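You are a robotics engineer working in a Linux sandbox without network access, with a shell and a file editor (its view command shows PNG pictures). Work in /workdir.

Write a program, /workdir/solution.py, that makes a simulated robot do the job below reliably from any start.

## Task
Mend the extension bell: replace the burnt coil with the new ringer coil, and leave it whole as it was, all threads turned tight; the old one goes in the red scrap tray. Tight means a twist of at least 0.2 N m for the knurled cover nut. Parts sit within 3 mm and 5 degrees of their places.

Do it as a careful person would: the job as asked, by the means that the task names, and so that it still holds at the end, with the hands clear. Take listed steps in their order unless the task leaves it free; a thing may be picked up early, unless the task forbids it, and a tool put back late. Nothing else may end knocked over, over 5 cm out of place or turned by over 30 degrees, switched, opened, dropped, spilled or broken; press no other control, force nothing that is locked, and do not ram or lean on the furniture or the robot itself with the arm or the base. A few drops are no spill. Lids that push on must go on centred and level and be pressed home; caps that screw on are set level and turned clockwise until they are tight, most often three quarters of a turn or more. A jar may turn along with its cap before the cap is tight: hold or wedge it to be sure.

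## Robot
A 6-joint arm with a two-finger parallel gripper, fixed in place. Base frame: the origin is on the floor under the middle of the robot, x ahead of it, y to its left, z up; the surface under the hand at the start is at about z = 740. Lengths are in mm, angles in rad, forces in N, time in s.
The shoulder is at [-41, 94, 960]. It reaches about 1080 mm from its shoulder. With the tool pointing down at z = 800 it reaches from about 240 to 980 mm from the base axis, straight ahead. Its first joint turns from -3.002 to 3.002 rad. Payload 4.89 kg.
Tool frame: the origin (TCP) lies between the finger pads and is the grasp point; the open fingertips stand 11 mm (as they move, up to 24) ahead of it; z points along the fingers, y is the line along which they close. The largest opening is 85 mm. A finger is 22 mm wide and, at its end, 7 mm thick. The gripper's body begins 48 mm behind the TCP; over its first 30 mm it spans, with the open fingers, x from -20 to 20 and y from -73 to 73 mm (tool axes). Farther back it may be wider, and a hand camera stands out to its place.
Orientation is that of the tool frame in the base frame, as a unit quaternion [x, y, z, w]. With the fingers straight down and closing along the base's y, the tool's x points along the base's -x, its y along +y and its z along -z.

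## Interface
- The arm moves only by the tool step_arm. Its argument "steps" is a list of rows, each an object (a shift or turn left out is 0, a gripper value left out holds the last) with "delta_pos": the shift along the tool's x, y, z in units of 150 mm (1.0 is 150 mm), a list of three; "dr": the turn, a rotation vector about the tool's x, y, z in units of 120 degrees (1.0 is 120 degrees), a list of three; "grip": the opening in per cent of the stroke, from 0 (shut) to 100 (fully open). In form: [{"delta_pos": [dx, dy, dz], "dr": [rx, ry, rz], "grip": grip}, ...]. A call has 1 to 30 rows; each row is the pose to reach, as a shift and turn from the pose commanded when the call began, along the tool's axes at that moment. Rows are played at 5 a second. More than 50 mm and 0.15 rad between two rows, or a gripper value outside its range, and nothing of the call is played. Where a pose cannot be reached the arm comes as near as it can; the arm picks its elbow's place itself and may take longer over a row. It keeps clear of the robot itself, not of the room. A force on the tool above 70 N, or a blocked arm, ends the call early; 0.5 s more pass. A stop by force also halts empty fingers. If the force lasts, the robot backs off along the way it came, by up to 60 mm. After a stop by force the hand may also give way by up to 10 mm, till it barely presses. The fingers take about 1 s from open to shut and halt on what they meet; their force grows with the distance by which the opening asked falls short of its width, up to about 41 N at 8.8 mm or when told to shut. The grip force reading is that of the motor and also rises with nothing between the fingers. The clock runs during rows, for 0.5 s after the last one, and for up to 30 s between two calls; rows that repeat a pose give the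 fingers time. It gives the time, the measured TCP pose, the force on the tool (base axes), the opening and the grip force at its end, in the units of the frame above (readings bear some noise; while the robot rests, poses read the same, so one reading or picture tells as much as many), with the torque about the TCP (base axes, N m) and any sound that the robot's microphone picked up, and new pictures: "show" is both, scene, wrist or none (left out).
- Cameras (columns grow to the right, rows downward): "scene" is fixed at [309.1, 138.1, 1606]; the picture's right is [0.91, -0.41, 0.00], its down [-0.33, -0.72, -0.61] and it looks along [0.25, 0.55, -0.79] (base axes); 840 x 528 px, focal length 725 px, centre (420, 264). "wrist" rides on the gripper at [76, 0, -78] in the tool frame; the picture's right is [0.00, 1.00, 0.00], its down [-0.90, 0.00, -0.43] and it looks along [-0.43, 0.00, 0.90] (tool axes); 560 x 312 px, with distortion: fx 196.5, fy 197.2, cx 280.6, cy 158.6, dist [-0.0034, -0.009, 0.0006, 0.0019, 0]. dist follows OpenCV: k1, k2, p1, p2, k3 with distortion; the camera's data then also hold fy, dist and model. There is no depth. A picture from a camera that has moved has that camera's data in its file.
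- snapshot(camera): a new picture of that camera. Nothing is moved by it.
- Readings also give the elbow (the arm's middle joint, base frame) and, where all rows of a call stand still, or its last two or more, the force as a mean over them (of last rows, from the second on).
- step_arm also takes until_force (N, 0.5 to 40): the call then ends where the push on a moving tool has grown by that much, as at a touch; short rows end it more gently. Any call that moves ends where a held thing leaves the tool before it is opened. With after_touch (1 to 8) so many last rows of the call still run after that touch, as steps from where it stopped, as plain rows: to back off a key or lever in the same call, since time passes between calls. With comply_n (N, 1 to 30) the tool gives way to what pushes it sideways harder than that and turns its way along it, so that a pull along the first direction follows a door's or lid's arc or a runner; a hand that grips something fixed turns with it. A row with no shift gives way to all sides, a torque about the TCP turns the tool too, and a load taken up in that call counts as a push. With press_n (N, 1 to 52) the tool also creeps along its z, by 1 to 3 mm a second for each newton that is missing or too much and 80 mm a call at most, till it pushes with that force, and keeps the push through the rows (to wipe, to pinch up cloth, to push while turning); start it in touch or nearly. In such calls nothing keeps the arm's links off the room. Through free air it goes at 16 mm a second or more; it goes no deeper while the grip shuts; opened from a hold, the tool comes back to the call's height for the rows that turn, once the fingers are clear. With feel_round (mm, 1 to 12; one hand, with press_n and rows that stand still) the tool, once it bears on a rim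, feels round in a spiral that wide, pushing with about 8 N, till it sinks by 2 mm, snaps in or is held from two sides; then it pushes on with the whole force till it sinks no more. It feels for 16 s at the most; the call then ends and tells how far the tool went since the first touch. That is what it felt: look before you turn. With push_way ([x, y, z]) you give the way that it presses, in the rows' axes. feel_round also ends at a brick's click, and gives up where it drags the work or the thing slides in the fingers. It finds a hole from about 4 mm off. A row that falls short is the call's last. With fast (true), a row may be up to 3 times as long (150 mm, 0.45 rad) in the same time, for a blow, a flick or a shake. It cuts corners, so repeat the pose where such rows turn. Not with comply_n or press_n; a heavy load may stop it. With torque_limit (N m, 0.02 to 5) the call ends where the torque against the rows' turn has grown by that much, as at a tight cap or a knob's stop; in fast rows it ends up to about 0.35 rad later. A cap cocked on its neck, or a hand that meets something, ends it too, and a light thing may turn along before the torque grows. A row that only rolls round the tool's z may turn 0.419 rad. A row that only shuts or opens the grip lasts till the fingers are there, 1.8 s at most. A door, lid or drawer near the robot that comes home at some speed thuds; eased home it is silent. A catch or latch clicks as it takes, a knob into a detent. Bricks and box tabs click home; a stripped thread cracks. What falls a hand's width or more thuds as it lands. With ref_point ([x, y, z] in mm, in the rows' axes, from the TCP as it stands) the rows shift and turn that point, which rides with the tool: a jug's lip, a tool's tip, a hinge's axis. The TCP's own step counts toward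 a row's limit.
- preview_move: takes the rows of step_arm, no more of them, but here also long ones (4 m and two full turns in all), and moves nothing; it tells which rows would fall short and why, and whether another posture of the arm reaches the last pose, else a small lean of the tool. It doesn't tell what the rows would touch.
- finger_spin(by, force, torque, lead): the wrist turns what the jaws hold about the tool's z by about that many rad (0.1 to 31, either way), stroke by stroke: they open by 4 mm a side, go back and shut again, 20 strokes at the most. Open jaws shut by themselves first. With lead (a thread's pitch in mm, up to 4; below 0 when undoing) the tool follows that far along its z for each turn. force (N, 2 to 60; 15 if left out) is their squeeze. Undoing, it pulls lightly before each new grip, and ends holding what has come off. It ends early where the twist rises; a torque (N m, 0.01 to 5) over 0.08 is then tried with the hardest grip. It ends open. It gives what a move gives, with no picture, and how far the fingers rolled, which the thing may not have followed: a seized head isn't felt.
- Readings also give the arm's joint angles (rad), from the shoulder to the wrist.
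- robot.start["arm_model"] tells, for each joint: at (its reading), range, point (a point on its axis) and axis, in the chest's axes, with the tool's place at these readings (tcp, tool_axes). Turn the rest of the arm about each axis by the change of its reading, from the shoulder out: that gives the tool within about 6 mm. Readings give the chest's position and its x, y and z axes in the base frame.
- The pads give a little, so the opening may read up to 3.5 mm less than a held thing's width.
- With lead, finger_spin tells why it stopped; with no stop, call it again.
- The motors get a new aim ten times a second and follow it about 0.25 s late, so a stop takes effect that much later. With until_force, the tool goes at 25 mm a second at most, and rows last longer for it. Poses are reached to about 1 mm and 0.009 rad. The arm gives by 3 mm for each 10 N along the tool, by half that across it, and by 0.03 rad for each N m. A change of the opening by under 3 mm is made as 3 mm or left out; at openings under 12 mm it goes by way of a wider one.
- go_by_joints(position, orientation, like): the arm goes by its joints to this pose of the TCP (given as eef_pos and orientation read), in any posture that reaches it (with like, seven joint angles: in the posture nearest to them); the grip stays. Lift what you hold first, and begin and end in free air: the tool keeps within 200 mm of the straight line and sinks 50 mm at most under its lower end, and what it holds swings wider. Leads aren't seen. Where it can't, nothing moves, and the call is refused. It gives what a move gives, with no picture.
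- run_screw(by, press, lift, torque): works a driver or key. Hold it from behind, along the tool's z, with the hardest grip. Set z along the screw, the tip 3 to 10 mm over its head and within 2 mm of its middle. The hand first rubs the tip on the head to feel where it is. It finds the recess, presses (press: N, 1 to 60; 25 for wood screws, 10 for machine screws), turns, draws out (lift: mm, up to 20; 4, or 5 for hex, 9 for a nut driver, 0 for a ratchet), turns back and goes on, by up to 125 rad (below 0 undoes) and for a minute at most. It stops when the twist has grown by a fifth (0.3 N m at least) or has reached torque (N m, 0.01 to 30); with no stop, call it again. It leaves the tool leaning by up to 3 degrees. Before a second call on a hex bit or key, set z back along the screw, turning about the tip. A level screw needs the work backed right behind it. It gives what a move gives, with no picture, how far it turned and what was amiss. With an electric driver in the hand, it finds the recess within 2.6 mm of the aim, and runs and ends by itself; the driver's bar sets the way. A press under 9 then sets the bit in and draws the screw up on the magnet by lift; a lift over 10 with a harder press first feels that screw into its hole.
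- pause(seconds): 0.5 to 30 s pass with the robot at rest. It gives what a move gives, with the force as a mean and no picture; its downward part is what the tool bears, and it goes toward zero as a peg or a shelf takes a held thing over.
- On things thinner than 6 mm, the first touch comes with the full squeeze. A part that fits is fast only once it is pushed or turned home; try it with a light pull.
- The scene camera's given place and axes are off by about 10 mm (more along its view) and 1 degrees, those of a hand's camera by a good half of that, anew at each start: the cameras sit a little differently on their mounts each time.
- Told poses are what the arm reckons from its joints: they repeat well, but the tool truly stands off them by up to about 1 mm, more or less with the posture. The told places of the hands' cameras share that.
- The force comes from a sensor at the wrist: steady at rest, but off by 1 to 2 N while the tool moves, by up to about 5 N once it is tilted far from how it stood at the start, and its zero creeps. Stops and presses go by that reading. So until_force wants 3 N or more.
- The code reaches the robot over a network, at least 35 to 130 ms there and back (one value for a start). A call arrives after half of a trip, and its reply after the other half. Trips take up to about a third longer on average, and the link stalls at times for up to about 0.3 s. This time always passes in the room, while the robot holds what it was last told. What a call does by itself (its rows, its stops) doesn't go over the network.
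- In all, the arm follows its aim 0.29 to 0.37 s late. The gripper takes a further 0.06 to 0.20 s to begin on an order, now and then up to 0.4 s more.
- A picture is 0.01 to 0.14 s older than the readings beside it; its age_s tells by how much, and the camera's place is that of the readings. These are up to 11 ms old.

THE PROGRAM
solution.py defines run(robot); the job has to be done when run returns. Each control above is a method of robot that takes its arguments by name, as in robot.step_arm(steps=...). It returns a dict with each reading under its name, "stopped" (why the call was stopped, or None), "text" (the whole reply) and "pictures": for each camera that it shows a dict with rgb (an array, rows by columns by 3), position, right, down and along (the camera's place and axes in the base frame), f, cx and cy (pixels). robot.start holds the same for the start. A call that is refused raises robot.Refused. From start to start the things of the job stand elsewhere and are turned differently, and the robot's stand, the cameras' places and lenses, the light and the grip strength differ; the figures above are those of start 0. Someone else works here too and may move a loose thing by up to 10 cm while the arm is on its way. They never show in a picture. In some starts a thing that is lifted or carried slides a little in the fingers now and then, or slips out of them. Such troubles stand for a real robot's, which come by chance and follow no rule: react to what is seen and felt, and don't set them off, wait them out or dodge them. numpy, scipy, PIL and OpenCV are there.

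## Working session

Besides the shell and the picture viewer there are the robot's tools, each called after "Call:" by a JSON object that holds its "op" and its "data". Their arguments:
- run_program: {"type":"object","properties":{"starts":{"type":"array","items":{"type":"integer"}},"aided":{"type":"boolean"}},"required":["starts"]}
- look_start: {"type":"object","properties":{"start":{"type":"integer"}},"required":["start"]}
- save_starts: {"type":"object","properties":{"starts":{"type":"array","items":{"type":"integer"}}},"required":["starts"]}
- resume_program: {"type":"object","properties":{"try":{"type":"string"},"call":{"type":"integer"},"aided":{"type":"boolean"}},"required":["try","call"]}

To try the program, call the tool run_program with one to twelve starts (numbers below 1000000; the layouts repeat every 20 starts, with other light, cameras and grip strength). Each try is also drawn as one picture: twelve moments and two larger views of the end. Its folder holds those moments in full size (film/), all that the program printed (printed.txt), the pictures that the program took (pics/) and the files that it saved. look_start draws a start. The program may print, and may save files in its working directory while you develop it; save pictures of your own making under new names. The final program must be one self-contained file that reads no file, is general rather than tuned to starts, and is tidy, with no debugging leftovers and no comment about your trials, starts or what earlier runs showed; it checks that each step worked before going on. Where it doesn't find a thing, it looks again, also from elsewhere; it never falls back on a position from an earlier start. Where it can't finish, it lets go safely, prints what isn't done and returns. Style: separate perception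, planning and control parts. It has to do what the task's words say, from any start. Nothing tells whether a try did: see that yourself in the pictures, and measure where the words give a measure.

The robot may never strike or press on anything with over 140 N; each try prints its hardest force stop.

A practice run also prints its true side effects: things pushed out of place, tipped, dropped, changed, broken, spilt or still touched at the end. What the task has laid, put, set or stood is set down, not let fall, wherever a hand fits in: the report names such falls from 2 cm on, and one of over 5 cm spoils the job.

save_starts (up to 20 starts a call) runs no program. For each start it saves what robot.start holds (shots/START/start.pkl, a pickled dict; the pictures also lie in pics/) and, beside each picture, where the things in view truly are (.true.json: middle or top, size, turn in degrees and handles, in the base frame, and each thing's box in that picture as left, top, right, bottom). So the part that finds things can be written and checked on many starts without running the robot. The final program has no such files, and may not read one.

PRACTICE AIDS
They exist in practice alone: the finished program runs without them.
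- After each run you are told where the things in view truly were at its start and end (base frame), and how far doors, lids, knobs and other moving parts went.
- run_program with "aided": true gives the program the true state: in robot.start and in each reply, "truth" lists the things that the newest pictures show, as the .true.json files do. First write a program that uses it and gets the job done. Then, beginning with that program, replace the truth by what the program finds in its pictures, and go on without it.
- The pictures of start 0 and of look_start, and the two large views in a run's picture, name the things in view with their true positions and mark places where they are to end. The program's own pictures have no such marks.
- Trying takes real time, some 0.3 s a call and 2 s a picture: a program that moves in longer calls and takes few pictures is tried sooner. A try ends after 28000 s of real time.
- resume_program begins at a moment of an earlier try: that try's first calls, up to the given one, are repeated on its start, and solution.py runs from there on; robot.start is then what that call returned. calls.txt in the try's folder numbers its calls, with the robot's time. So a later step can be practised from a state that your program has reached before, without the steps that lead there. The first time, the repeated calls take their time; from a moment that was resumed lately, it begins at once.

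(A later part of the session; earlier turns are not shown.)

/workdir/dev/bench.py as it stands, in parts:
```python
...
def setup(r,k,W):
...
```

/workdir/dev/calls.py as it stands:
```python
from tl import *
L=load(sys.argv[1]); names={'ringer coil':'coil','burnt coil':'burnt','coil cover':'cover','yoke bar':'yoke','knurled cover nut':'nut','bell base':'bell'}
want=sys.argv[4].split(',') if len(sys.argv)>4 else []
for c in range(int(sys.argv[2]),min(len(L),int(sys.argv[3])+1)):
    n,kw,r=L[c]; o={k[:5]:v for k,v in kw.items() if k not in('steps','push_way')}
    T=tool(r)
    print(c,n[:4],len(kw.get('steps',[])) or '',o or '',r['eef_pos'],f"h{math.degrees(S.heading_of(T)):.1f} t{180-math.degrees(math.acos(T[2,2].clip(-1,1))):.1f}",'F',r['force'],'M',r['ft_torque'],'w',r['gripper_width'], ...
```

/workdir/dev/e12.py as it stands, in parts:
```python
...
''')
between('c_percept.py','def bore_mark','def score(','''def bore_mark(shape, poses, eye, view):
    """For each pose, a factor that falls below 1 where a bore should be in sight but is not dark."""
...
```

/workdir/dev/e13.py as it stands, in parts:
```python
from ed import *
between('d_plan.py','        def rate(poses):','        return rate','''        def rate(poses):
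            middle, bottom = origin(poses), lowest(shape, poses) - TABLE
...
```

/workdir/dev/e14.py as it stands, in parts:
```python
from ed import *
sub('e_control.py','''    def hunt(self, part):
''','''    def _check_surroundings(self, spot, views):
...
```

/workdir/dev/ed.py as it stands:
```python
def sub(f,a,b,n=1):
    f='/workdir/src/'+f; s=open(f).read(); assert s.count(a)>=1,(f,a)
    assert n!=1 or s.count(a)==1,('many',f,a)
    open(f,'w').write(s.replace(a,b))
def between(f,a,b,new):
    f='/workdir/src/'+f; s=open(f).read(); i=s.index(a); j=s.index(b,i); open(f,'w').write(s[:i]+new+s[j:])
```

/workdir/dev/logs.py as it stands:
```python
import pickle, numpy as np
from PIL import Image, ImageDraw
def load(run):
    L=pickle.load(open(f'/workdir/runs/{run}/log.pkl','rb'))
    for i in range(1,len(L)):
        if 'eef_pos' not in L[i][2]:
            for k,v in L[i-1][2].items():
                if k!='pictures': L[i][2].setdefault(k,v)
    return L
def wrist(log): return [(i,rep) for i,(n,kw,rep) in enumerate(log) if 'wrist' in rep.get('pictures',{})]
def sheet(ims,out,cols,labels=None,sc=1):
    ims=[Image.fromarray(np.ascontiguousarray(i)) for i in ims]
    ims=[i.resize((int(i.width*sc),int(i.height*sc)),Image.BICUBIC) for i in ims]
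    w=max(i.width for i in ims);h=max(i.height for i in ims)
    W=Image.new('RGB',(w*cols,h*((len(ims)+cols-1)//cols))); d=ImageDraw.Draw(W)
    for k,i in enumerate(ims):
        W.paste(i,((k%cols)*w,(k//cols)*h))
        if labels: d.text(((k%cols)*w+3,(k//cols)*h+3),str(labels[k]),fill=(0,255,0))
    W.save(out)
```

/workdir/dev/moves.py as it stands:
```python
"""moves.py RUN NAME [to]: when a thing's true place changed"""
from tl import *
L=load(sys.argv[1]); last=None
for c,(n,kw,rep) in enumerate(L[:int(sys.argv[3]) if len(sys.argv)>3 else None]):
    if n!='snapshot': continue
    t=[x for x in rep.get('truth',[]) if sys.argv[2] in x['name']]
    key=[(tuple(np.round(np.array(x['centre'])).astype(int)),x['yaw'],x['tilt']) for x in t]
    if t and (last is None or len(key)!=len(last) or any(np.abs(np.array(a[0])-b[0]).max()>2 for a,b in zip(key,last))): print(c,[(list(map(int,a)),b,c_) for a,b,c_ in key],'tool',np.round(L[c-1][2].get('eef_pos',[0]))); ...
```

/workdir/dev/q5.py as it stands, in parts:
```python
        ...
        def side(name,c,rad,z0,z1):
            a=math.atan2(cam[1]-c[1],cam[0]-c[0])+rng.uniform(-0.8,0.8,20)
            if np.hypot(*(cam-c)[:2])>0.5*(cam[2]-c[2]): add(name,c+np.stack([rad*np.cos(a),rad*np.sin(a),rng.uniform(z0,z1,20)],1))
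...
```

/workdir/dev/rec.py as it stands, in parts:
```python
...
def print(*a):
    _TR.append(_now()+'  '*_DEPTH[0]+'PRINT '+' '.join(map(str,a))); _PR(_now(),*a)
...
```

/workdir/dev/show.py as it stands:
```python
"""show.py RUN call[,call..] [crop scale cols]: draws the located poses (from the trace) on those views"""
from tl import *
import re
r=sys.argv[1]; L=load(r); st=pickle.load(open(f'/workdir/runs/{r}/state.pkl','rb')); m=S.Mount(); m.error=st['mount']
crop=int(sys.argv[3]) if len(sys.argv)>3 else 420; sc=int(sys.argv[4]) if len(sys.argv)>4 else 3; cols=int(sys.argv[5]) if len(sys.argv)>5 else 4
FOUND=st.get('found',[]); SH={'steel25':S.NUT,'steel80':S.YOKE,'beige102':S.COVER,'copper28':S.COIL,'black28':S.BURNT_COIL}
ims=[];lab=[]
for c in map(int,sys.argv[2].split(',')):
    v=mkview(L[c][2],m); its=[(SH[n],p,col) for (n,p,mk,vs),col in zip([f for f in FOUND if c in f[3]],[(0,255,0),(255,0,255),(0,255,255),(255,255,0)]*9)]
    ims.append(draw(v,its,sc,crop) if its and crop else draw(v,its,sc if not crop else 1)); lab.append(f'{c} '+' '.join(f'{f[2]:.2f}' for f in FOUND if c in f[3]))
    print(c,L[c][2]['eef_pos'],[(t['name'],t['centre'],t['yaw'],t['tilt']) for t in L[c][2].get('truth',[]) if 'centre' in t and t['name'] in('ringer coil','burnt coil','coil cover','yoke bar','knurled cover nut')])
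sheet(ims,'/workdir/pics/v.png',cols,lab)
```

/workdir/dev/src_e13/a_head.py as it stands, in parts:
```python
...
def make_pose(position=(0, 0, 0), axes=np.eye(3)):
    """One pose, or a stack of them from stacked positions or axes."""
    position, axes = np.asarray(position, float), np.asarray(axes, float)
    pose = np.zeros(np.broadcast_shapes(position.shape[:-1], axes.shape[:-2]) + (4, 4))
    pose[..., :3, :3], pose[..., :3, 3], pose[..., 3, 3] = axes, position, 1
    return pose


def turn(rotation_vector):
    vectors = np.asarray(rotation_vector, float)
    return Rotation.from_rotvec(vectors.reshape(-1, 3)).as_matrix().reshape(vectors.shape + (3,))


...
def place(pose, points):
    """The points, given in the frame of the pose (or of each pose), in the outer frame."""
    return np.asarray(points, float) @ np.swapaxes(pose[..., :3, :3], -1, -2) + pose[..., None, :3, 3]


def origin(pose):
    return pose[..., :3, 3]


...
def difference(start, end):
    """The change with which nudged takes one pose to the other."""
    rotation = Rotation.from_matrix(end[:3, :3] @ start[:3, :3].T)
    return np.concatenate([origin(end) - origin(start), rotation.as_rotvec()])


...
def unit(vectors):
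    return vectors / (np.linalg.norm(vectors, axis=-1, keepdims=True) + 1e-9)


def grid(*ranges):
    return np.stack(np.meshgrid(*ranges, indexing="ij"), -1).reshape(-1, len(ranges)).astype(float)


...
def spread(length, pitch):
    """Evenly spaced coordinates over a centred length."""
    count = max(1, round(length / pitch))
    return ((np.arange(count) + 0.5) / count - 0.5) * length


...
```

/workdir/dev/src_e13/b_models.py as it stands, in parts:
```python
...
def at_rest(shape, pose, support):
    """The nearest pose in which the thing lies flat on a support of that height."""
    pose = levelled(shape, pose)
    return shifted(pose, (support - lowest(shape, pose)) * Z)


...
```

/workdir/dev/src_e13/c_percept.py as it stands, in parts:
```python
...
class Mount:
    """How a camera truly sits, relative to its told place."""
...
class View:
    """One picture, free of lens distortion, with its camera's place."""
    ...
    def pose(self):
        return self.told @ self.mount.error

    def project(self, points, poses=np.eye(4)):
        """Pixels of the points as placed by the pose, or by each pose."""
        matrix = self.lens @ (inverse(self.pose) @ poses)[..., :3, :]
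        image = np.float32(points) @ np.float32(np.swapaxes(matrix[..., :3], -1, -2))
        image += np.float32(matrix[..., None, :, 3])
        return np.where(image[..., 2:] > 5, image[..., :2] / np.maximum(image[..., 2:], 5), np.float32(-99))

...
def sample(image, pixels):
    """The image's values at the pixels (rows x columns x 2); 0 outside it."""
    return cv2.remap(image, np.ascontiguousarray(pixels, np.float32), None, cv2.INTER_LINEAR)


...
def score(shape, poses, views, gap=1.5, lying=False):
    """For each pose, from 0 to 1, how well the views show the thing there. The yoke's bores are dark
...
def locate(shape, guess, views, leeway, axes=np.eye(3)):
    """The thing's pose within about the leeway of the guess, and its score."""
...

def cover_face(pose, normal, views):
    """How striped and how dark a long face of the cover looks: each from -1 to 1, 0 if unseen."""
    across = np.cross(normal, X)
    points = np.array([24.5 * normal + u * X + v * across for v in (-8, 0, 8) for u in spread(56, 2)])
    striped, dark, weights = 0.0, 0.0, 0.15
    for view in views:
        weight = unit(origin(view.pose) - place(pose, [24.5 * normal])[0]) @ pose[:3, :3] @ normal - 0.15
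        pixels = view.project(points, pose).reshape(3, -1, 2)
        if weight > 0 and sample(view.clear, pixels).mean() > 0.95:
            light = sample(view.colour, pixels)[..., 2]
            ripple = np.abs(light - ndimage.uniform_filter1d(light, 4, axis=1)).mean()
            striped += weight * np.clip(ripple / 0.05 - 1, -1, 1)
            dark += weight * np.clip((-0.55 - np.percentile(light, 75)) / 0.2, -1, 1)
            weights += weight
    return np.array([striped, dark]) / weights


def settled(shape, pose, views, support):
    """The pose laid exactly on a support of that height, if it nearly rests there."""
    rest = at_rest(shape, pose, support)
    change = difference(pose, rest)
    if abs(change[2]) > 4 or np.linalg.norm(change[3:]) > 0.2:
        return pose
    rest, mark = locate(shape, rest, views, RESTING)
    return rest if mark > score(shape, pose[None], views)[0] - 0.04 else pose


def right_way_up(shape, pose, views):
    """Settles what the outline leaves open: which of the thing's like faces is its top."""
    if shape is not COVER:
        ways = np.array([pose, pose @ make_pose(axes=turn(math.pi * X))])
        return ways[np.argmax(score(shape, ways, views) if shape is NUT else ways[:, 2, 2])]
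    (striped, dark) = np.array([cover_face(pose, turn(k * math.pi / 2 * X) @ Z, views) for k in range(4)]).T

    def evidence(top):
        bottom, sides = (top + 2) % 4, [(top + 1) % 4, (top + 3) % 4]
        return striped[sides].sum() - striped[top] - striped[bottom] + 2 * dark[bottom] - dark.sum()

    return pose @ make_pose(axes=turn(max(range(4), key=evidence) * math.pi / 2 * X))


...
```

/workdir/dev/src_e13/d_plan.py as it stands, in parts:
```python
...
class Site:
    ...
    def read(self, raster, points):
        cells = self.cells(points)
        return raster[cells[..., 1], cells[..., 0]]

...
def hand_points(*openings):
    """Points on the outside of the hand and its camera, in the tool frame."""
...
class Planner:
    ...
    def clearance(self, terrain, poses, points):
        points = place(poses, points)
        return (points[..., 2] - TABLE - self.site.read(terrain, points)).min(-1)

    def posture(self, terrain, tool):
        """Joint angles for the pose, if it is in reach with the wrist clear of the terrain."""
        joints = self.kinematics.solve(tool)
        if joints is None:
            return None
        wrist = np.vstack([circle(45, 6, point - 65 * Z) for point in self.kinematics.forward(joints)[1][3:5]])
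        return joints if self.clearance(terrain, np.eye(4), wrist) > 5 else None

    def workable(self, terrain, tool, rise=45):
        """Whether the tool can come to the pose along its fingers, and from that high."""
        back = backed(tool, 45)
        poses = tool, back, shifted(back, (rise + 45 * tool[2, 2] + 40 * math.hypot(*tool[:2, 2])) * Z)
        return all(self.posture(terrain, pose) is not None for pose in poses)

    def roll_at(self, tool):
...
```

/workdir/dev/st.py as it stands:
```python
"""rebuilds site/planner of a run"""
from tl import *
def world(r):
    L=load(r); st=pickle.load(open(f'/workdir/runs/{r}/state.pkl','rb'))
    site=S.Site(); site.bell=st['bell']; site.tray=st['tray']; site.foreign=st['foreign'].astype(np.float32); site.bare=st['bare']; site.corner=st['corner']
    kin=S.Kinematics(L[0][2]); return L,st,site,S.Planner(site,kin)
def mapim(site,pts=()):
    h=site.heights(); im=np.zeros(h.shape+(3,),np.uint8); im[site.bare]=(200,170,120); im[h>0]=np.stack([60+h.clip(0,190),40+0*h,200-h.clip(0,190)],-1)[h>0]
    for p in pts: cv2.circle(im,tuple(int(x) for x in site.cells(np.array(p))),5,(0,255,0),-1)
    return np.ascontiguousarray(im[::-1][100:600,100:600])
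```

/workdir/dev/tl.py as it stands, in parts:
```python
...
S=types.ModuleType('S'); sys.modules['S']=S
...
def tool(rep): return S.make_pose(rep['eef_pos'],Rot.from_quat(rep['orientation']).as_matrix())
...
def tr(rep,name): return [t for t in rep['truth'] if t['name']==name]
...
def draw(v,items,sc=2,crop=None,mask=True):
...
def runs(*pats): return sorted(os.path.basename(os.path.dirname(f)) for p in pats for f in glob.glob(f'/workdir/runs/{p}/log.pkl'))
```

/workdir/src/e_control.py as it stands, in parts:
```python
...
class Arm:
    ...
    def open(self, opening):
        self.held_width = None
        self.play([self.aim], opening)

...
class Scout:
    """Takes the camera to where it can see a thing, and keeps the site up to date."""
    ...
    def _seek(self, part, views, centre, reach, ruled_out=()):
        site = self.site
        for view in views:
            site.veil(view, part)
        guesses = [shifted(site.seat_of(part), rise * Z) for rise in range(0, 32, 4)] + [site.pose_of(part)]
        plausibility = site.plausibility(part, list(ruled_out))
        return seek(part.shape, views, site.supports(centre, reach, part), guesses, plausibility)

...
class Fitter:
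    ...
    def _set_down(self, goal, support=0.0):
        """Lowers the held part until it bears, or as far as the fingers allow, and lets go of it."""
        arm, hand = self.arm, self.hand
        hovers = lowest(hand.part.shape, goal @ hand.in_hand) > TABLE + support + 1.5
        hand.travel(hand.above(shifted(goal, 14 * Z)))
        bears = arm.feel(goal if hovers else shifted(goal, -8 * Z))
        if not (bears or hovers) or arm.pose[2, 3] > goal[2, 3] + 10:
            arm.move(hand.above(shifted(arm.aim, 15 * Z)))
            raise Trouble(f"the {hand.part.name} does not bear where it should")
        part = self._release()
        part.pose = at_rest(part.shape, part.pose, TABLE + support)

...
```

```bash
cd /workdir/dev && export OMP_NUM_THREADS=1 OPENBLAS_NUM_THREADS=1 && python3 moves.py 018_start12 'coil cover' 200; python3 moves.py 018_start13 'ringer' 395 | tail -4;python3 calls.py 018_start13 368 374 coil | cut -c1-200;  python3 calls.py 018_start13 383 387 coil,yoke,nut,cover | cut -c1-300; python3 show.py 018_start13 369,372,386,388 2>&1 | tail -1
```

```text
1 [([414, 467, 777], -51.0, 0)] tool [ 191.  399. 1006.]
163 [([415, 469, 780], -59.0, 0)] tool [301. 357. 895.]
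350 [([570, 812, 756], -107.0, 0)] tool [734. 338. 784.]
357 [([519, 609, 772], -44.0, 0), ([570, 812, 756], -107.0, 0)] tool [527. 744. 894.]
369 [([570, 812, 756], -107.0, 0)] tool [561. 800. 819.]
386 [([519, 609, 772], -44.0, 0), ([396, 719, 756], -126.0, 0)] tool [390. 714. 894.]
368 step 20  [561.1, 800.5, 818.8] h-131.8 t11.9 F [0.5, -0.5, 0.8] M [0.05, 0.08, 0.02] w 44.8   
369 snap  {'camer': 'wrist'} [561.1, 800.5, 818.8] h-131.8 t11.9 F [0.5, -0.5, 0.8] M [0.05, 0.08, 0.02] w 44.8   [('coil', [570.0, 812.0, 756.0], -107.0, 0)]
370 step 2  [562.6, 803.2, 808.2] h-131.7 t11.9 F [0.4, 0.0, 0.7] M [-0.02, 0.06, 0.01] w 44.8   
371 step 12 {'until': 5} [567.7, 808.5, 774.9] h-131.7 t11.9 F [0.4, 0.0, 0.8] M [-0.02, 0.06, 0.03] w 44.8   
372 snap  {'camer': 'wrist'} [567.7, 808.5, 774.9] h-131.7 t11.9 F [0.4, 0.0, 0.8] M [-0.02, 0.06, 0.03] w 44.8   [('coil', [570.0, 812.0, 756.0], -107.0, 0)]
373 step 1  [567.6, 808.5, 774.9] h-131.7 t11.9 F [0.4, 0.0, 0.7] M [-0.01, 0.05, 0.03] w 28.1   
374 step 3 {'until': 12} [567.5, 808.6, 782.7] h-131.7 t11.9 F [0.4, -0.3, -0.3] M [0.01, 0.07, 0.02] w 28.1   
383 step 1  [388.8, 711.0, 784.9] h-131.7 t12.2 F [0.7, 0.4, 0.9] M [-0.07, 0.1, 0.03] w 44.5   
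384 step 3  [381.9, 704.5, 828.9] h-131.7 t12.2 F [1.7, -0.3, 0.2] M [0.04, 0.24, 0.04] w 44.5   
385 step 16  [390.3, 714.0, 894.4] h130.3 t0.4 F [0.2, -0.1, 0.9] M [0.03, 0.03, 0.01] w 85.1   
386 snap  {'camer': 'wrist'} [390.3, 714.0, 894.4] h130.3 t0.4 F [0.2, -0.1, 0.9] M [0.03, 0.03, 0.01] w 85.1   [('coil', [519.0, 609.0, 772.0], -44.0, 0), ('coil', [396.0, 719.0, 756.0], -126.0, 0), ('yoke', [391.0, 574.0, 744.0], -44.0, 0), ('cover', [501.0, 404.0, 764.0], 45.0, 0), ('nut', [473.0
387 step 17  [390.7, 713.9, 894.6] h-115.1 t0.3 F [0.6, -0.2, 0.3] M [0.03, 0.1, 0.01] w 85.1   
388 [390.7, 713.9, 894.6] [('ringer coil', [519.0, 609.0, 772.0], -44.0, 0), ('ringer coil', [396.0, 719.0, 756.0], -126.0, 0), ('yoke bar', [391.0, 574.0, 744.0], -44.0, 0), ('coil cover', [501.0, 404.0, 764.0], 45.0, 0), ('knurled cover nut', [473.0, 535.0, 748.0], -106.0, 0)]
```

View /workdir/pics/v.png

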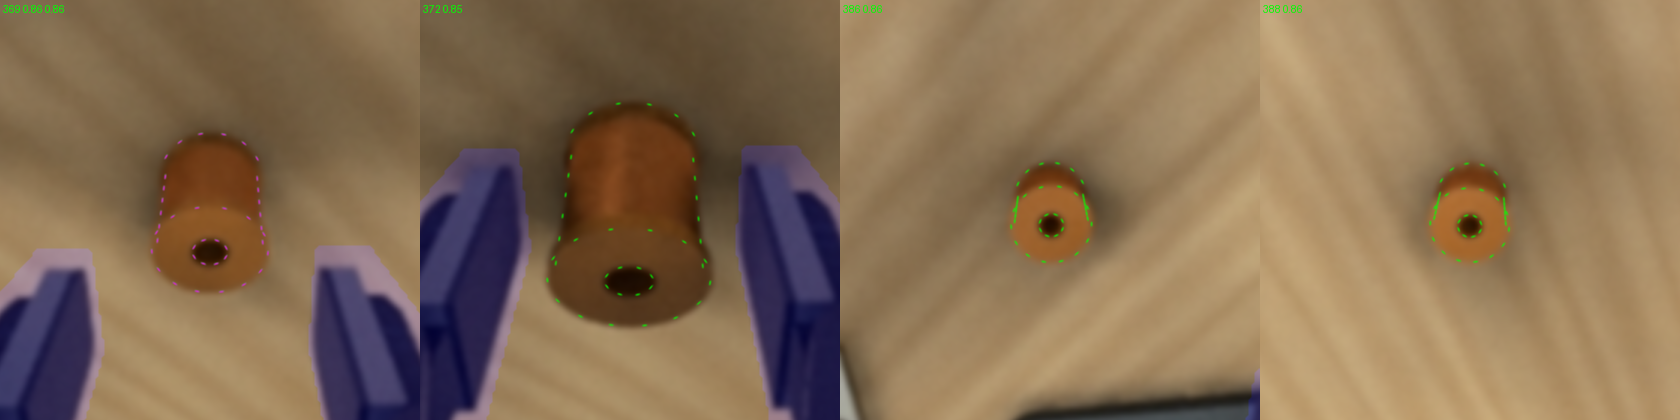

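```bash
cd /workdir/dev && export OMP_NUM_THREADS=1 OPENBLAS_NUM_THREADS=1 && cat > t22.py <<'E'
"""touch height at set-downs, and in-hand shifts seen by check_load"""
from tl import *
import re
from collections import Counter
D=[];E=[]
for r in runs('0[01][0-9]_*'):
    if not os.path.exists(f'/workdir/runs/{r}/trace.txt'): continue
    T=open(f'/workdir/runs/{r}/trace.txt').read().split('\n'); L=None
    for i,l in enumerate(T[:-2]):
        m=re.match(r'c *(\d+) t *[\d.]+ +_set_down +<(\S+) (\S+) (\S+) \S+ t(\S+)>',l); n=re.match(r'c *(\d+) t *[\d.]+ +feel .*-> True',T[i+1])
        if m and n:
            L=L or load(r); c=int(n[1])+1
            d=L[c][2]['eef_pos'][2]-float(m[4]); D.append((round(d),r,c,m[5],L[c][2]['gripper_width']))
        if ' check_load' in l:
            a=re.search(r'locate (\w+) <(\S+) (\S+) (\S+) .*-> \(<(\S+) (\S+) (\S+) .*,(\S+)\)',T[i+2])
            if a: E.append((round(float(np.linalg.norm(np.array(a.groups()[1:4],float)-np.array(a.groups()[4:7],float)))),r,l[:5],a[1],a[8]))
print(sorted(Counter(d[0] for d in D).items())); print([d for d in D if abs(d[0])>2])
print(sorted(Counter(d[0] for d in E).items())); print([d for d in E if d[0]>2 or float(d[4])<0.45])
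E
python3 t22.py
```

```text
[(-2, 3), (-1, 14), (0, 243), (1, 29), (2, 5), (3, 3), (4, 1), (5, 1), (7, 1), (9, 1), (10, 3), (14, 1), (19, 1)]
[(3, '010_start0', 201, '180.0', 27.9), (3, '010_start3', 224, '180.0', 27.2), (4, '014_start44', 110, '180.0', 50.0), (14, '015_start3', 276, '125.0', 25.2), (19, '015_start5', 117, '125.0', 25.6), (3, '016_start2', 182, '180.0', 27.6), (5, '017_start2', 131, '180.0', 49.9), (9, '018_start10', 333, '135.0', 27.5), (7, '018_start13', 216, '135.0', 50.0), (10, '018_start13', 376, '168.0', 28.1), (10, '018_start13', 379, '168.0', 28.1), (10, '018_start13', 382, '168.0', 28.1)]
[(0, 34), (1, 118), (2, 56), (3, 24), (4, 22), (5, 11), (6, 7), (7, 5), (8, 2), (9, 3), (10, 2), (12, 1), (13, 1), (17, 1)]
[(1, '009_start2', 'c 167', 'copper28', '0.42'), (4, '009_start2', 'c 213', 'steel25', '0.71'), (4, '010_start0', 'c 182', 'copper28', '0.80'), (5, '010_start0', 'c 211', 'copper28', '0.79'), (6, '010_start0', 'c 228', 'steel80', '0.72'), (3, '010_start11', 'c 176', 'black28', '0.70'), (3, '010_start11', 'c 207', 'steel80', '0.80'), (7, '010_start11', 'c 236', 'steel25', '0.68'), (1, '010_start15', 'c 146', 'copper28', '0.43'), (6, '010_start15', 'c 176', 'copper28', '0.44'), (3, '010_start15', 'c 206', 'copper28', '0.43'), (17, '010_start15', 'c 234', 'copper28', '0.46'), (12, '010_start15', 'c 264', 'copper28', '0.42'), (2, '010_start15', 'c 294', 'copper28', '0.42'), (4, '010_start15', 'c 322', 'copper28', '0.44'), (2, '010_start15', 'c 352', 'copper28', '0.41'), (13, '010_start3', 'c 196', 'copper28', '0.57'), (9, '010_start3', 'c 205', 'copper28', '0.87'), (4, '010_start3', 'c 234', 'copper28', '0.76'), (5, '010_start3', 'c 293', 'steel25', '0.70'), (3, '010_start4', 'c 228', 'copper28', '0.68'), (6, '010_start4', 'c 272', 'steel25',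 '0.70'), (3, '010_start8', 'c 130', 'black28', '0.71'), (4, '010_start8', 'c 144', 'copper28', '0.53'), (7, '010_start8', 'c 190', 'steel25', '0.71'), (5, '011_start0', 'c 150', 'copper28', '0.85'), (4, '011_start0', 'c 164', 'steel80', '0.81'), (7, '011_start0', 'c 192', 'steel25', '0.71'), (3, '011_start1', 'c 196', 'steel25', '0.72'), (3, '011_start15', 'c 153', 'copper28', '0.77'), (10, '011_start15', 'c 198', 'steel25', '0.71'), (5, '011_start3', 'c 217', 'copper28', '0.86'), (3, '011_start3', 'c 285', 'steel25', '0.65'), (3, '011_start5', 'c 181', 'steel80', '0.82'), (6, '011_start5', 'c 211', 'steel25', '0.71'), (5, '011_start6', 'c 196', 'steel25', '0.71'), (4, '011_start7', 'c 154', 'copper28', '0.86'), (10, '011_start7', 'c 200', 'steel25', '0.69'), (4, '012_start28', 'c 166', 'steel80', '0.80'), (4, '012_start28', 'c 195', 'steel25', '0.71'), (5, '012_start29', 'c 137', 'black28', '0.76'), (5, '012_start29', 'c 165', 'steel80', '0.70'), (6, '012_start29', 'c 217', 'steel25', '0.70'), (5, '012_start32', 'c 166', 'steel80', '0.83'), (9, '012_start32', 'c 195', 'steel25', '0.64'), (8, '012_start33', 'c 207', 'steel25', '0.67'), (3, '012_start34', 'c 138', 'black28', '0.75'), (3, '012_start34', 'c 167', 'steel80', '0.79'), (6, '012_start34', 'c 196', 'steel25', '0.74'), (8, '012_start36', 'c 204', 'steel25', '0.71'), (3, '012_start37', 'c 199', 'steel25', '0.69'), (3, '012_start38', 'c 137', 'black28', '0.66'), (6, '012_start38', 'c 166', 'steel80', '0.85'), (9, '012_start38', 'c 195', 'steel25', '0.66'), (3, '012_start39', 'c 210', 'steel25', '0.66'), (4, '014_start42', 'c 197', 'steel25', '0.64'), (4, '014_start44', 'c 163', 'copper28', '0.86'), (7, '014_start51', 'c 194', 'steel25', '0.67'), (4, '014_start52', 'c 138', 'black28', '0.73'), (3, '014_start52', 'c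 196', 'steel25', '0.71'), (3, '014_start53', 'c 183', 'copper28', '0.91'), (7, '014_start53', 'c 200', 'steel80', '0.79'), (4, '014_start53', 'c 229', 'steel25', '0.68'), (4, '015_start1', 'c 186', 'steel80', '0.81'), (5, '015_start3', 'c 207', 'copper28', '0.87'), (4, '015_start7', 'c 240', 'copper28', '0.85'), (5, '016_start6', 'c 329', 'steel25', '0.74'), (3, '016_start7', 'c 209', 'copper28', '0.86'), (4, '016_start7', 'c 414', 'steel80', '0.81'), (4, '016_start8', 'c 195', 'copper28', '0.85'), (3, '017_start2', 'c 259', 'steel80', '0.84'), (3, '017_start3', 'c 325', 'steel25', '0.77'), (3, '017_start7', 'c 253', 'copper28', '0.84'), (4, '017_start7', 'c 289', 'steel80', '0.76'), (4, '018_start10', 'c 273', 'black28', '0.55'), (4, '018_start10', 'c 457', 'steel25', '0.76'), (3, '018_start11', 'c 210', 'copper28', '0.88'), (4, '018_start11', 'c 299', 'steel80', '0.83'), (5, '018_start12', 'c 321', 'copper28', '0.86'), (3, '018_start12', 'c 833', 'beige102', '0.66'), (3, '018_start12', 'c 842', 'beige102', '0.61'), (4, '018_start12', 'c 851', 'beige102', '0.60'), (3, '018_start13', 'c 349', 'black28', '0.55')]
```

```bash
cd /workdir/dev && export OMP_NUM_THREADS=1 OPENBLAS_NUM_THREADS=1 && cat > t23.py <<'E'
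from tl import *
import re
NM={'copper28':'ringer coil','black28':'burnt coil','steel25':'knurled cover nut','steel80':'yoke bar','beige102':'coil cover'}
n=0
for r in runs('01[0-9]_*'):
    T=open(f'/workdir/runs/{r}/trace.txt').read().split('\n'); L=load(r); last=None
    if 'truth' not in L[0][2]: continue
    for i,l in enumerate(T[:-2]):
        if ' check_load' in l:
            a=[re.search(r'c *(\d+).*locate (\w+) <(\S+) (\S+) (\S+) .*-> \(<(\S+) (\S+) (\S+) .*,(\S+)\)',T[i+k]) for k in (1,2)]
            if not all(a): continue
            c=int(a[0][1]); g=np.array(a[0].groups()[2:5],float); ts=tr(L[c][2],NM[a[0][2]])
            if not ts: continue
            t=min(ts,key=lambda t:np.linalg.norm(g-t['centre'])); R=tool(L[c][2])[:3,:3]; d=(t['centre']-g)@R; n+=1
            if (np.abs(d).max()>2.6 or 3<t['tilt']<177 and a[0][2]!='black28') and (last is None or np.abs(d-last).max()>2):
                print(r,c,a[0][2],d.round(1),'t',t['tilt'],'held',a[0][9],'slid',((np.array(a[1].groups()[5:8],float)-g)@R).round(1),a[1][9]); last=d
print(n)
E
python3 t23.py
```

```text
010_start0 192 copper28 [-0.2  0.2  3.6] t 0 held 0.80 slid [ 0.4 -0.2  0.1] 0.81
010_start3 197 copper28 [3.  0.3 8.7] t 12 held 0.41 slid [ 4.6  0.5 12.2] 0.57
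010_start3 206 copper28 [-3.  -1.1 -4.6] t 16 held 0.57 slid [-0.4  0.1 -8.8] 0.87
010_start3 215 copper28 [-2.5 -1.   4.2] t 3 held 0.70 slid [-1.2  0.   1.3] 0.70
016_start2 180 black28 [-0.   0.6  2.7] t 0 held 0.71 slid [ 1.  -0.4  1.8] 0.77
017_start10 427 beige102 [ 0.  -0.6 -1.1] t 90 held 0.63 slid [-0.9 -0.1 -1.3] 0.66
017_start7 290 steel80 [ 1.4  0.5 -0. ] t 4 held 0.72 slid [-1.9  0.1  3.2] 0.76
018_start10 274 black28 [4.2 0.  0.4] t 90 held 0.43 slid [ 4.2  0.7 -0.3] 0.55
018_start12 843 beige102 [2.6 0.6 0.4] t 178 held 0.53 slid [ 3.1 -0.1 -1.3] 0.61
252
```

```bash
cd /workdir/dev && export OMP_NUM_THREADS=1 OPENBLAS_NUM_THREADS=1 && cat > t24.py <<'E'
from tl import *
X,Y,Z=np.eye(3)
def views(vs):
    out=[]
    for told,err,lens,col,clear,rgb in vs:
        v=S.View.__new__(S.View); v.told=told; v.mount=S.Mount(); v.mount.error=err; v.lens=lens; v.colour=np.float32(col); v.clear=np.float32(clear); v.rgb=np.float32(rgb); v.ceiling=0*v.clear; v._likeness={}; out.append(v)
    return out
def feat(pose,normal,vs):
    across=np.cross(normal,X); out=[]
    for v in vs:
        w=S.unit(S.origin(v.pose)-S.place(pose,[24.5*normal])[0])@pose[:3,:3]@normal
        g=S.grid(S.spread(88,2),S.spread(36,4)); P=24.5*normal+g[:,:1]*X+g[:,1:]*across
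        px=v.project(P,pose).reshape(44,9,2)
        if w<0.2 or S.sample(v.clear,px).mean()<0.95: continue
        light=S.sample(v.colour,px)[...,2]
        mid=light[8:36,2:7]; ripple=np.abs(mid-S.ndimage.uniform_filter1d(mid,4,axis=0)).mean()
        # rim
        g=S.grid(S.spread(80,8),(-1,1),np.arange(17,25.1,1)); P=24.5*normal+g[:,:1]*X+(g[:,1]*g[:,2])[:,None]*across
        l=S.sample(v.colour,v.project(P,pose).reshape(20,9,2))[...,2].reshape(10,2,9)
        rim=np.median(l[...,5:].max(-1)-l[...,:3].mean(-1),axis=0).min()
        out.append((w,ripple,rim,np.median(light)))
    return np.array(out)
if __name__=='__main__':
  for r,c,p,vs,t in pickle.load(open('cache/covers.pkl','rb')):
    vs=views(vs); s=f'{r[1:3]}_{r[9:]} c{c} t{t} '
    for k in range(4):
        n=S.turn(k*math.pi/2*X)@Z; f=feat(p,n,vs); up=(p[:3,:3]@n)[2]
        s+=f'|{up:+.0f} '+(' '.join(f'{x:.2f}' for x in np.average(f[:,1:],0,f[:,0]-0.15)) if len(f) else '-')
    print(s)
E
python3 t24.py
```

```text
15_1 c213 t0 |+1 0.02 0.00 0.10|-0 0.19 -0.10 -0.75|-1 -|+0 0.20 -0.09 -0.31
15_3 c144 t20 |+1 0.04 0.00 0.15|+0 0.35 -0.02 -0.42|-1 -|-0 -
15_7 c143 t0 |+1 0.03 -0.00 0.13|+0 0.17 -0.14 -0.94|-1 -|-0 0.11 -0.03 -0.32
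16_3 c143 t10 |+1 0.03 0.00 0.12|+0 0.33 -0.11 -0.73|-1 -|-0 0.24 -0.04 -0.12
16_6 c257 t0 |+1 0.02 0.00 0.02|+0 0.32 -0.09 -0.38|-1 -|-0 0.28 -0.12 -0.73
16_7 c142 t22 |+1 0.03 -0.00 0.07|+0 0.21 -0.03 -0.39|-1 -|-0 -
16_8 c237 t163 |+0 0.15 -0.02 -0.20|-1 -|-0 -|+1 0.02 0.42 -0.68
16_8 c287 t8 |+1 0.03 0.00 0.08|+0 0.20 -0.05 -0.68|-1 -|-0 0.19 -0.04 -0.25
17_10 c122 t90 |+1 0.18 -0.02 0.00|-0 0.02 -0.12 -0.47|-1 -|+0 0.01 -0.06 -0.43
17_10 c144 t90 |-0 0.01 0.26 -0.51|-0 0.04 -0.01 -0.41|+0 0.01 0.05 -0.25|+0 -
17_3 c144 t9 |+1 0.04 0.00 0.11|+0 0.34 -0.08 -0.67|-1 -|-0 0.23 -0.03 -0.12
17_3 c241 t0 |+1 0.04 -0.00 0.22|+0 0.27 -0.03 -0.58|-1 -|-0 0.15 0.02 -0.24
17_7 c142 t11 |+1 0.03 -0.01 0.13|-0 0.15 -0.15 -1.03|-1 -|+0 0.11 -0.01 -0.17
17_7 c317 t0 |+1 0.03 -0.00 0.04|-0 0.15 -0.10 -0.68|-1 -|+0 0.07 0.00 -0.38
18_10 c121 t0 |+1 0.03 0.00 0.06|+0 0.16 -0.09 -0.59|-1 -|-0 0.13 -0.05 -0.39
18_10 c138 t0 |+1 0.03 0.00 0.05|+0 0.13 -0.05 -0.36|-1 -|-0 0.16 -0.11 -0.53
18_10 c419 t0 |+1 0.03 -0.01 0.18|-0 0.14 -0.05 -0.66|-1 -|+0 0.13 -0.04 -0.39
18_11 c322 t0 |+1 0.04 -0.00 0.15|+0 0.24 -0.07 -0.61|-1 -|-0 0.19 -0.06 -0.22
18_12 c205 t0 |-1 -|-0 0.26 -0.07 -0.11|+1 0.02 0.00 0.04|+0 0.18 -0.00 -0.94
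18_12 c469 t0 |+1 0.04 -0.00 0.14|+0 0.10 0.10 -0.54|-1 -|-0 0.27 -0.07 -0.18
18_12 c490 t0 |+1 0.04 0.00 0.09|-0 0.15 -0.07 -0.76|-1 -|+0 0.29 -0.04 -0.23
18_12 c512 t70 |+1 0.28 -0.03 0.09|+0 0.02 -0.09 -0.51|-1 -|-0 -
18_12 c537 t90 |-0 0.02 0.39 -0.50|-0 0.05 0.01 -0.36|+0 0.01 -0.02 -0.21|+0 0.02 0.00 -0.39
18_12 c575 tNone |-0 0.18 -0.01 -0.41|+1 0.02 0.54 -0.60|+0 0.26 -0.03 -0.35|-1 -
18_12 c625 tNone |+0 0.26 -0.01 -0.18|+1 0.02 0.48 -0.59|-0 -|-1 -
18_12 c775 tNone |+0 0.27 -0.02 -0.16|+1 0.02 0.47 -0.59|-0 -|-1 -
18_12 c925 tNone |+0 0.26 -0.02 -0.17|+1 0.02 0.49 -0.58|-0 -|-1 -
18_13 c160 t90 |+1 0.21 -0.03 0.06|+0 0.01 -0.06 -0.83|-1 -|-0 0.01 -0.06 -0.21
18_13 c177 t90 |+1 0.20 -0.03 0.05|-0 0.01 -0.08 -0.83|-1 -|+0 0.01 -0.06 -0.23
18_13 c199 t90 |-0 0.01 -0.01 -0.14|-0 0.02 -0.02 -0.36|+0 -|+0 0.02 -0.01 -0.38
18_13 c230 t0 |+1 0.03 -0.00 0.12|-0 0.18 -0.09 -0.39|-1 -|+0 0.17 -0.05 -0.38
```

```bash
cd /workdir/dev && export OMP_NUM_THREADS=1 OPENBLAS_NUM_THREADS=1 && cat > t25.py <<'E'
from t24 import *
rows=[]
for r,c,p,vs,t in pickle.load(open('cache/covers.pkl','rb')):
    if t is None and c!=575 or t is not None and t<60 or c==177: continue
    vs=views(vs); row=[]
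    for k in range(4):
        n=S.turn(k*math.pi/2*X)@Z; across=np.cross(n,X); g=S.grid(S.spread(56,0.8),S.spread(108,0.8)); P=24.5*n+g[:,1:]*X+g[:,:1]*across
        ws=[S.unit(S.origin(v.pose)-S.place(p,[24.5*n])[0])@p[:3,:3]@n for v in vs]
        for i in np.argsort(ws)[::-1][:2]:
            im=S.sample(vs[i].rgb,vs[i].project(P,p).reshape(70,135,2))*(ws[i]>0.1); im=np.ascontiguousarray(im.clip(0,255).astype(np.uint8))
            cv2.putText(im,f'{ws[i]:.2f}',(2,10),0,0.35,(255,0,0)); row.append(np.pad(im,((2,2),(2,2),(0,0))))
        row.append(np.zeros((74,10,3),np.uint8))
    rows.append(np.hstack(row)); print(r,c,t)
cv2.imwrite('/workdir/pics/v.png',np.vstack(rows)[...,::-1])
E
python3 t25.py
```

```text
016_start8 237 163
017_start10 122 90
017_start10 144 90
018_start12 512 70
018_start12 537 90
018_start12 575 None
018_start13 160 90
018_start13 199 90
```

View /workdir/pics/v.png

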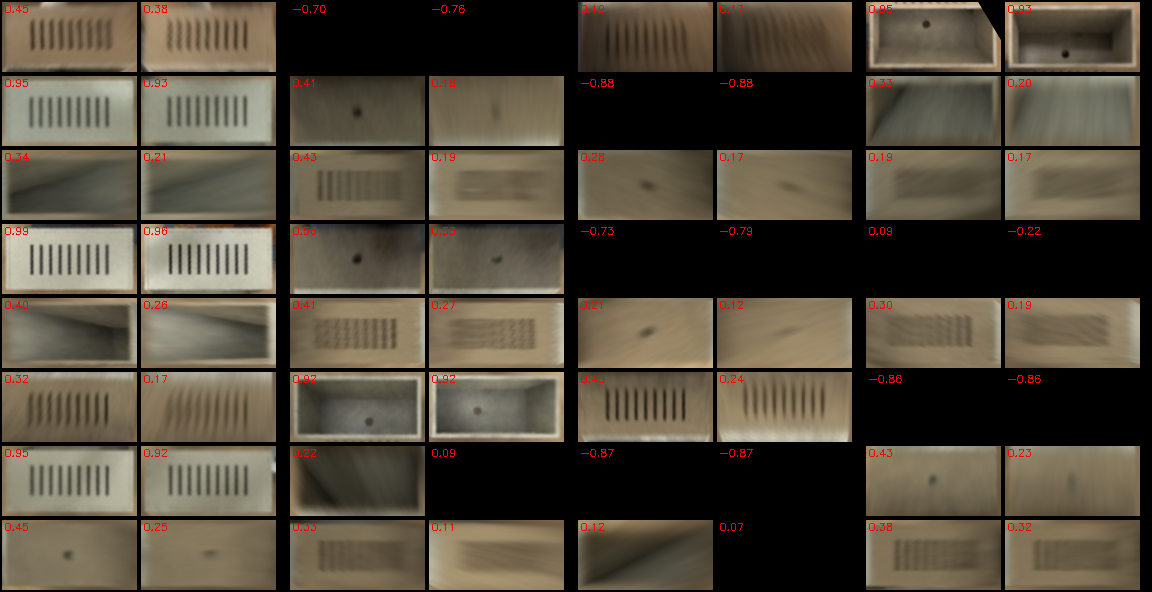

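```bash
cd /workdir/dev && export OMP_NUM_THREADS=1 OPENBLAS_NUM_THREADS=1 && cat > e15.py <<'E'
from ed import *
between('c_percept.py','def cover_face(','def settled(','''def cover_face(pose, normal, views):
    """How clearly a long face of the cover shows the slots, the hole of its top and the rim of its
    open side: each from -1 to 1, 0 if unseen."""
    points = 24.5 * normal + grid(spread(62, 2), spread(50, 2)) @ np.array([X, np.cross(normal, X)])
    total, weights = np.zeros(3), 0.1
    for view in views:
        weight = unit(origin(view.pose) - place(pose, [24.5 * normal])[0]) @ pose[:3, :3] @ normal - 0.1
        pixels = view.project(points, pose).reshape(31, 25, 2)
        if weight > 0 and sample(view.clear, pixels).mean() > 0.95:
            light = sample(view.colour, pixels)[..., 2]
            across = light.mean(0)
            slots = across[[4, 5, -6, -5]].mean() - across[8:17].mean()
            hole = light[[10, 20, 15, 15], [12, 12, 8, 16]].min() - light[14:17, 11:14].min()
            rim = min(side[:3].max() - side[3:5].mean() for side in (across, across[::-1]))
            total += weight * np.clip(np.array([slots, hole, rim]) / (0.07, 0.1, 0.2) - 1, -1, 1)
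            weights += weight
    return total / weights


''')
between('c_percept.py','    (striped, dark) = np.array','    return pose @ make_pose(axes=turn(max(','''    slots, hole, rim = np.array([cover_face(pose, turn(k * math.pi / 2 * X) @ Z, views) for k in range(4)]).T

    def evidence(top):
        return slots[(top + 1) % 4] + slots[(top + 3) % 4] + hole[top] + max(rim[(top + 2) % 4], -0.2)

''')
sub('e_control.py','arm.pose[2, 3] > goal[2, 3] + 10:','arm.pose[2, 3] > goal[2, 3] + 18:')
E
python3 e15.py; cat > t26.py <<'E'
from t24 import *
for r,c,p,vs,t in pickle.load(open('cache/covers.pkl','rb')):
    vs=views(vs); F=np.array([S.cover_face(p,S.turn(k*math.pi/2*X)@Z,vs) for k in range(4)]); sl,h,rim=F.T
    ev=np.array([sl[(k+1)%4]+sl[(k+3)%4]+h[k]+max(rim[(k+2)%4],-0.2) for k in range(4)])
    q=S.right_way_up(S.COVER,p,vs)
    print(f'{r[1:3]}_{r[9:]} c{c} t{t} -> {math.degrees(math.acos(np.clip(q[2,2],-1,1))):.0f} k{ev.argmax()} margin {np.diff(np.sort(ev))[-1]:.1f}', '' if t is not None and t<60 else F.round(1).tolist())
E
python3 t26.py
```

```text
15_1 c213 t0 -> 0 k0 margin 1.1 
15_3 c144 t20 -> 20 k0 margin 1.2 
15_7 c143 t0 -> 0 k0 margin 1.2 
16_3 c143 t10 -> 10 k0 margin 1.2 
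16_6 c257 t0 -> 0 k0 margin 1.2 
16_7 c142 t22 -> 22 k0 margin 1.2 
16_8 c237 t163 -> 162 k1 margin 1.5 [[0.8, -0.8, -0.8], [0.0, 0.0, 0.0], [0.5, -0.4, -0.6], [0.2, -0.7, 0.8]]
16_8 c287 t8 -> 8 k0 margin 1.2 
17_10 c122 t90 -> 90 k1 margin 1.4 [[1.0, -0.6, -1.0], [-0.8, 0.6, -0.8], [0.0, 0.0, 0.0], [-0.8, -0.8, -0.8]]
17_10 c144 t90 -> 90 k2 margin 1.8 [[0.0, -0.8, 0.3], [0.8, -0.8, -0.8], [-0.5, 0.5, -0.6], [0.6, -0.6, -0.6]]
17_3 c144 t9 -> 9 k0 margin 1.2 
17_3 c241 t0 -> 0 k0 margin 1.2 
17_7 c142 t11 -> 11 k0 margin 1.2 
17_7 c317 t0 -> 0 k0 margin 1.2 
18_10 c121 t0 -> 0 k0 margin 1.2 
18_10 c138 t0 -> 0 k0 margin 1.2 
18_10 c419 t0 -> 0 k0 margin 1.2 
18_11 c322 t0 -> 0 k0 margin 1.2 
18_12 c205 t0 -> 0 k2 margin 1.2 
18_12 c469 t0 -> 0 k0 margin 1.2 
18_12 c490 t0 -> 0 k0 margin 1.2 
18_12 c512 t70 -> 70 k1 margin 1.1 [[1.0, -0.8, -1.0], [-0.9, 0.9, -0.9], [0.0, 0.0, 0.0], [0.0, 0.0, 0.0]]
18_12 c537 t90 -> 90 k2 margin 2.3 [[-0.1, -0.8, 0.7], [0.8, -0.7, -0.8], [-0.4, 0.5, -0.6], [0.7, -0.6, -0.7]]
18_12 c575 tNone -> 180 k3 margin 2.0 [[0.7, -0.7, -0.7], [0.0, -1.0, 1.0], [0.7, -0.3, -0.8], [0.0, 0.0, 0.0]]
18_12 c625 tNone -> 180 k3 margin 1.8 [[0.8, -0.6, -0.8], [0.6, -0.9, 1.0], [0.3, -0.3, -0.3], [0.0, 0.0, 0.0]]
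18_12 c775 tNone -> 180 k3 margin 1.9 [[0.8, -0.8, -0.7], [0.4, -1.0, 0.9], [0.4, -0.4, -0.4], [0.0, 0.0, 0.0]]
18_12 c925 tNone -> 180 k3 margin 1.9 [[0.8, -0.3, -0.8], [0.4, -1.0, 0.9], [0.4, -0.4, -0.4], [0.0, 0.0, 0.0]]
18_13 c160 t90 -> 90 k3 margin 1.0 [[1.0, -0.9, -1.0], [-0.5, -0.5, -0.5], [0.0, 0.0, 0.0], [-0.8, 0.4, -0.8]]
18_13 c177 t90 -> 90 k3 margin 1.1 [[1.0, -0.6, -1.0], [-0.6, -0.6, -0.6], [0.0, 0.0, 0.0], [-0.8, 0.5, -0.8]]
18_13 c199 t90 -> 90 k0 margin 1.0 [[-0.7, 0.8, -0.8], [0.7, -0.6, -0.7], [0.2, 0.0, 0.0], [0.8, -0.8, -0.8]]
18_13 c230 t0 -> 0 k0 margin 1.2 
```

```bash
cd /workdir/dev && export OMP_NUM_THREADS=1 OPENBLAS_NUM_THREADS=1 && python3 calls.py 018_start12 148 165 cover,bell | cut -c1-190
```

```text
148 step 17  [334.0, 352.3, 832.4] h-10.0 t0.2 F [-0.5, -0.5, -0.8] M [0.07, -0.1, 0.03] w 84.8   
149 snap  {'camer': 'wrist'} [334.0, 352.3, 832.4] h-10.0 t0.2 F [-0.5, -0.5, -0.8] M [0.07, -0.1, 0.03] w 84.8   [('bell', [446.0, 493.0, 777.0], -51.0, 0), ('cover', [414.0, 467.0, 777.0],
150 step 16  [302.3, 331.9, 809.9] h-94.9 t23.7 F [2.1, -1.4, 0.9] M [0.13, 0.26, 0.16] w 42.0   
151 snap  {'camer': 'wrist'} [302.3, 331.9, 809.9] h-94.9 t23.7 F [2.1, -1.4, 0.9] M [0.13, 0.26, 0.16] w 42.0   [('bell', [446.0, 493.0, 777.0], -51.0, 0), ('cover', [414.0, 467.0, 777.0], 
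152 step 2  [302.0, 336.3, 799.6] h-95.9 t23.7 F [0.9, -1.4, 0.4] M [0.17, 0.1, 0.11] w 41.6   
153 step 12 {'until': 5} [304.2, 349.9, 768.9] h-95.9 t23.7 F [2.1, -1.7, 1.1] M [0.16, 0.26, 0.16] w 41.6   
154 snap  {'camer': 'wrist'} [304.2, 349.9, 768.9] h-95.9 t23.7 F [2.1, -1.7, 1.1] M [0.16, 0.26, 0.16] w 41.6   [('bell', [446.0, 493.0, 777.0], -51.0, 0), ('cover', [414.0, 467.0, 777.0], 
155 step 1  [304.2, 349.9, 769.0] h-96.1 t23.7 F [1.8, -1.3, 1.5] M [0.08, 0.2, 0.14] w 25.6   
156 step 3 {'until': 12} [304.3, 350.2, 777.2] h-96.1 t23.7 F [1.1, -2.1, 0.1] M [0.22, 0.12, 0.1] w 25.6   
157 step 14  [301.8, 373.3, 797.8] h-95.1 t65.9 F [-3.4, 2.0, -2.9] M [-0.39, -0.18, 0.54] w 25.6   
158 step 12 {'until': 4.0} [302.1, 373.4, 762.0] h-95.1 t65.8 F [-3.4, 1.9, -2.4] M [-0.3, -0.17, 0.53] w 25.6   
159 step 1  [302.1, 373.4, 762.0] h-95.1 t65.8 F [-3.2, 1.8, -1.4] M [-0.24, -0.17, 0.51] w 42.4   
160 step 3  [303.1, 411.2, 779.5] h-95.3 t66.0 F [-9.0, -7.6, -4.6] M [-0.3, -0.09, 0.21] w 41.6   
161 step 3  [305.3, 415.0, 823.7] h-95.4 t65.8 F [-3.8, 2.4, -2.7] M [-0.44, -0.17, 0.58] w 42.4   
162 step 22  [300.8, 357.3, 895.2] h-9.5 t0.2 F [-0.4, 0.0, -0.9] M [0.02, -0.08, 0.01] w 85.2   
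163 snap  {'camer': 'wrist'} [300.8, 357.3, 895.2] h-9.5 t0.2 F [-0.4, 0.0, -0.9] M [0.02, -0.08, 0.01] w 85.2   [('bell', [446.0, 494.0, 777.0], -52.0, 0), ('cover', [415.0, 469.0, 780.0], 
164 step 17  [301.2, 357.4, 894.4] h-124.1 t0.3 F [-0.4, -0.6, -0.1] M [0.07, -0.07, 0.01] w 85.2   
165 snap  {'camer': 'wrist'} [301.2, 357.4, 894.4] h-124.1 t0.3 F [-0.4, -0.6, -0.1] M [0.07, -0.07, 0.01] w 85.2   [('bell', [446.0, 494.0, 777.0], -52.0, 0), ('cover', [415.0, 469.0, 780.0
```

```bash
cd /workdir/dev && export OMP_NUM_THREADS=1 OPENBLAS_NUM_THREADS=1 && cat > e16.py <<'E'
from ed import *
sub('d_plan.py','''        return all(self.posture(terrain, pose) is not None for pose in poses)
''','''        return (self.clearance(terrain, back, hand_points(0)) > 0
                and all(self.posture(terrain, pose) is not None for pose in poses))
''')
E
python3 e16.py; cat > t27.py <<'E'
from bench import *
r='018_start12'; W=world(r)
for k,s in enumerate(W[1]['seeks']):
    if s['name']!='yoke bar' or s['reach']>50: continue
    s,site,part,vs,t=setup(r,k,W)
    if t['tilt']!=90: continue
    sc=S.Scout(types.SimpleNamespace(arm=None,site=site,planner=W[3])); p,mk=sc._seek(part,vs,s['centre'],25)
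    rest,m2=S.locate(S.YOKE,S.at_rest(S.YOKE,p,740),vs,S.RESTING)
    print(k,s['views'],t['centre'],S.origin(p),round(mk,2),S.score(S.YOKE,p[None],vs),S.difference(p,rest),S.origin(rest),m2)
    ims=[draw(v,[(S.YOKE,rest,(0,255,0)),(S.YOKE,p,(255,0,255))],3,400) for v in vs]
cv2.imwrite('/workdir/pics/v.png',np.hstack(ims)[...,::-1])
E
python3 t27.py
```

```text
19 [364, 366, 368] [339.0, 450.0, 749.0] [336.94 450.44 749.37] 0.79 [0.83] [ 1.66  0.11 -0.37  0.14 -0.16  0.  ] [338.6  450.55 749.  ] 0.8786038755657238
21 [388, 390, 392] [295.0, 648.0, 749.0] [297.48 648.13 749.83] 0.68 [0.85] [-2.36 -0.05 -0.83 -0.05  0.32 -0.  ] [295.12 648.08 749.  ] 0.859269377125575
23 [411, 413, 415] [294.0, 648.0, 749.0] [296.25 648.88 749.74] 0.68 [0.85] [-2.57 -0.36 -0.74 -0.05  0.33 -0.  ] [293.69 648.52 749.  ] 0.862187541634559
```

View /workdir/pics/v.png

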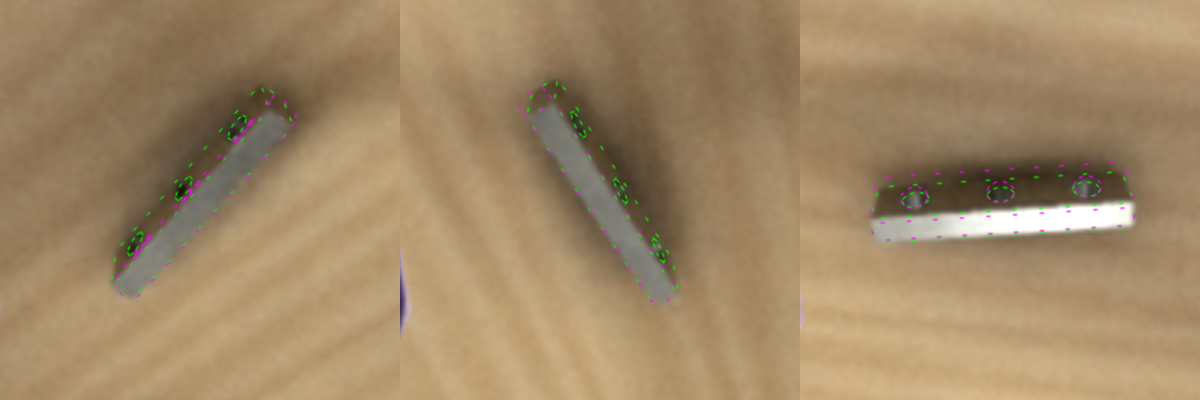

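```bash
cd /workdir/dev && python3 - <<'E'
from ed import *
sub('c_percept.py','np.linalg.norm(change[3:]) > 0.2:','np.linalg.norm(change[3:]) > 0.4:')
E
cd .. && dev/build.sh dev/rec.py dev/meddle.py
```

```text
2131 solution.py
```

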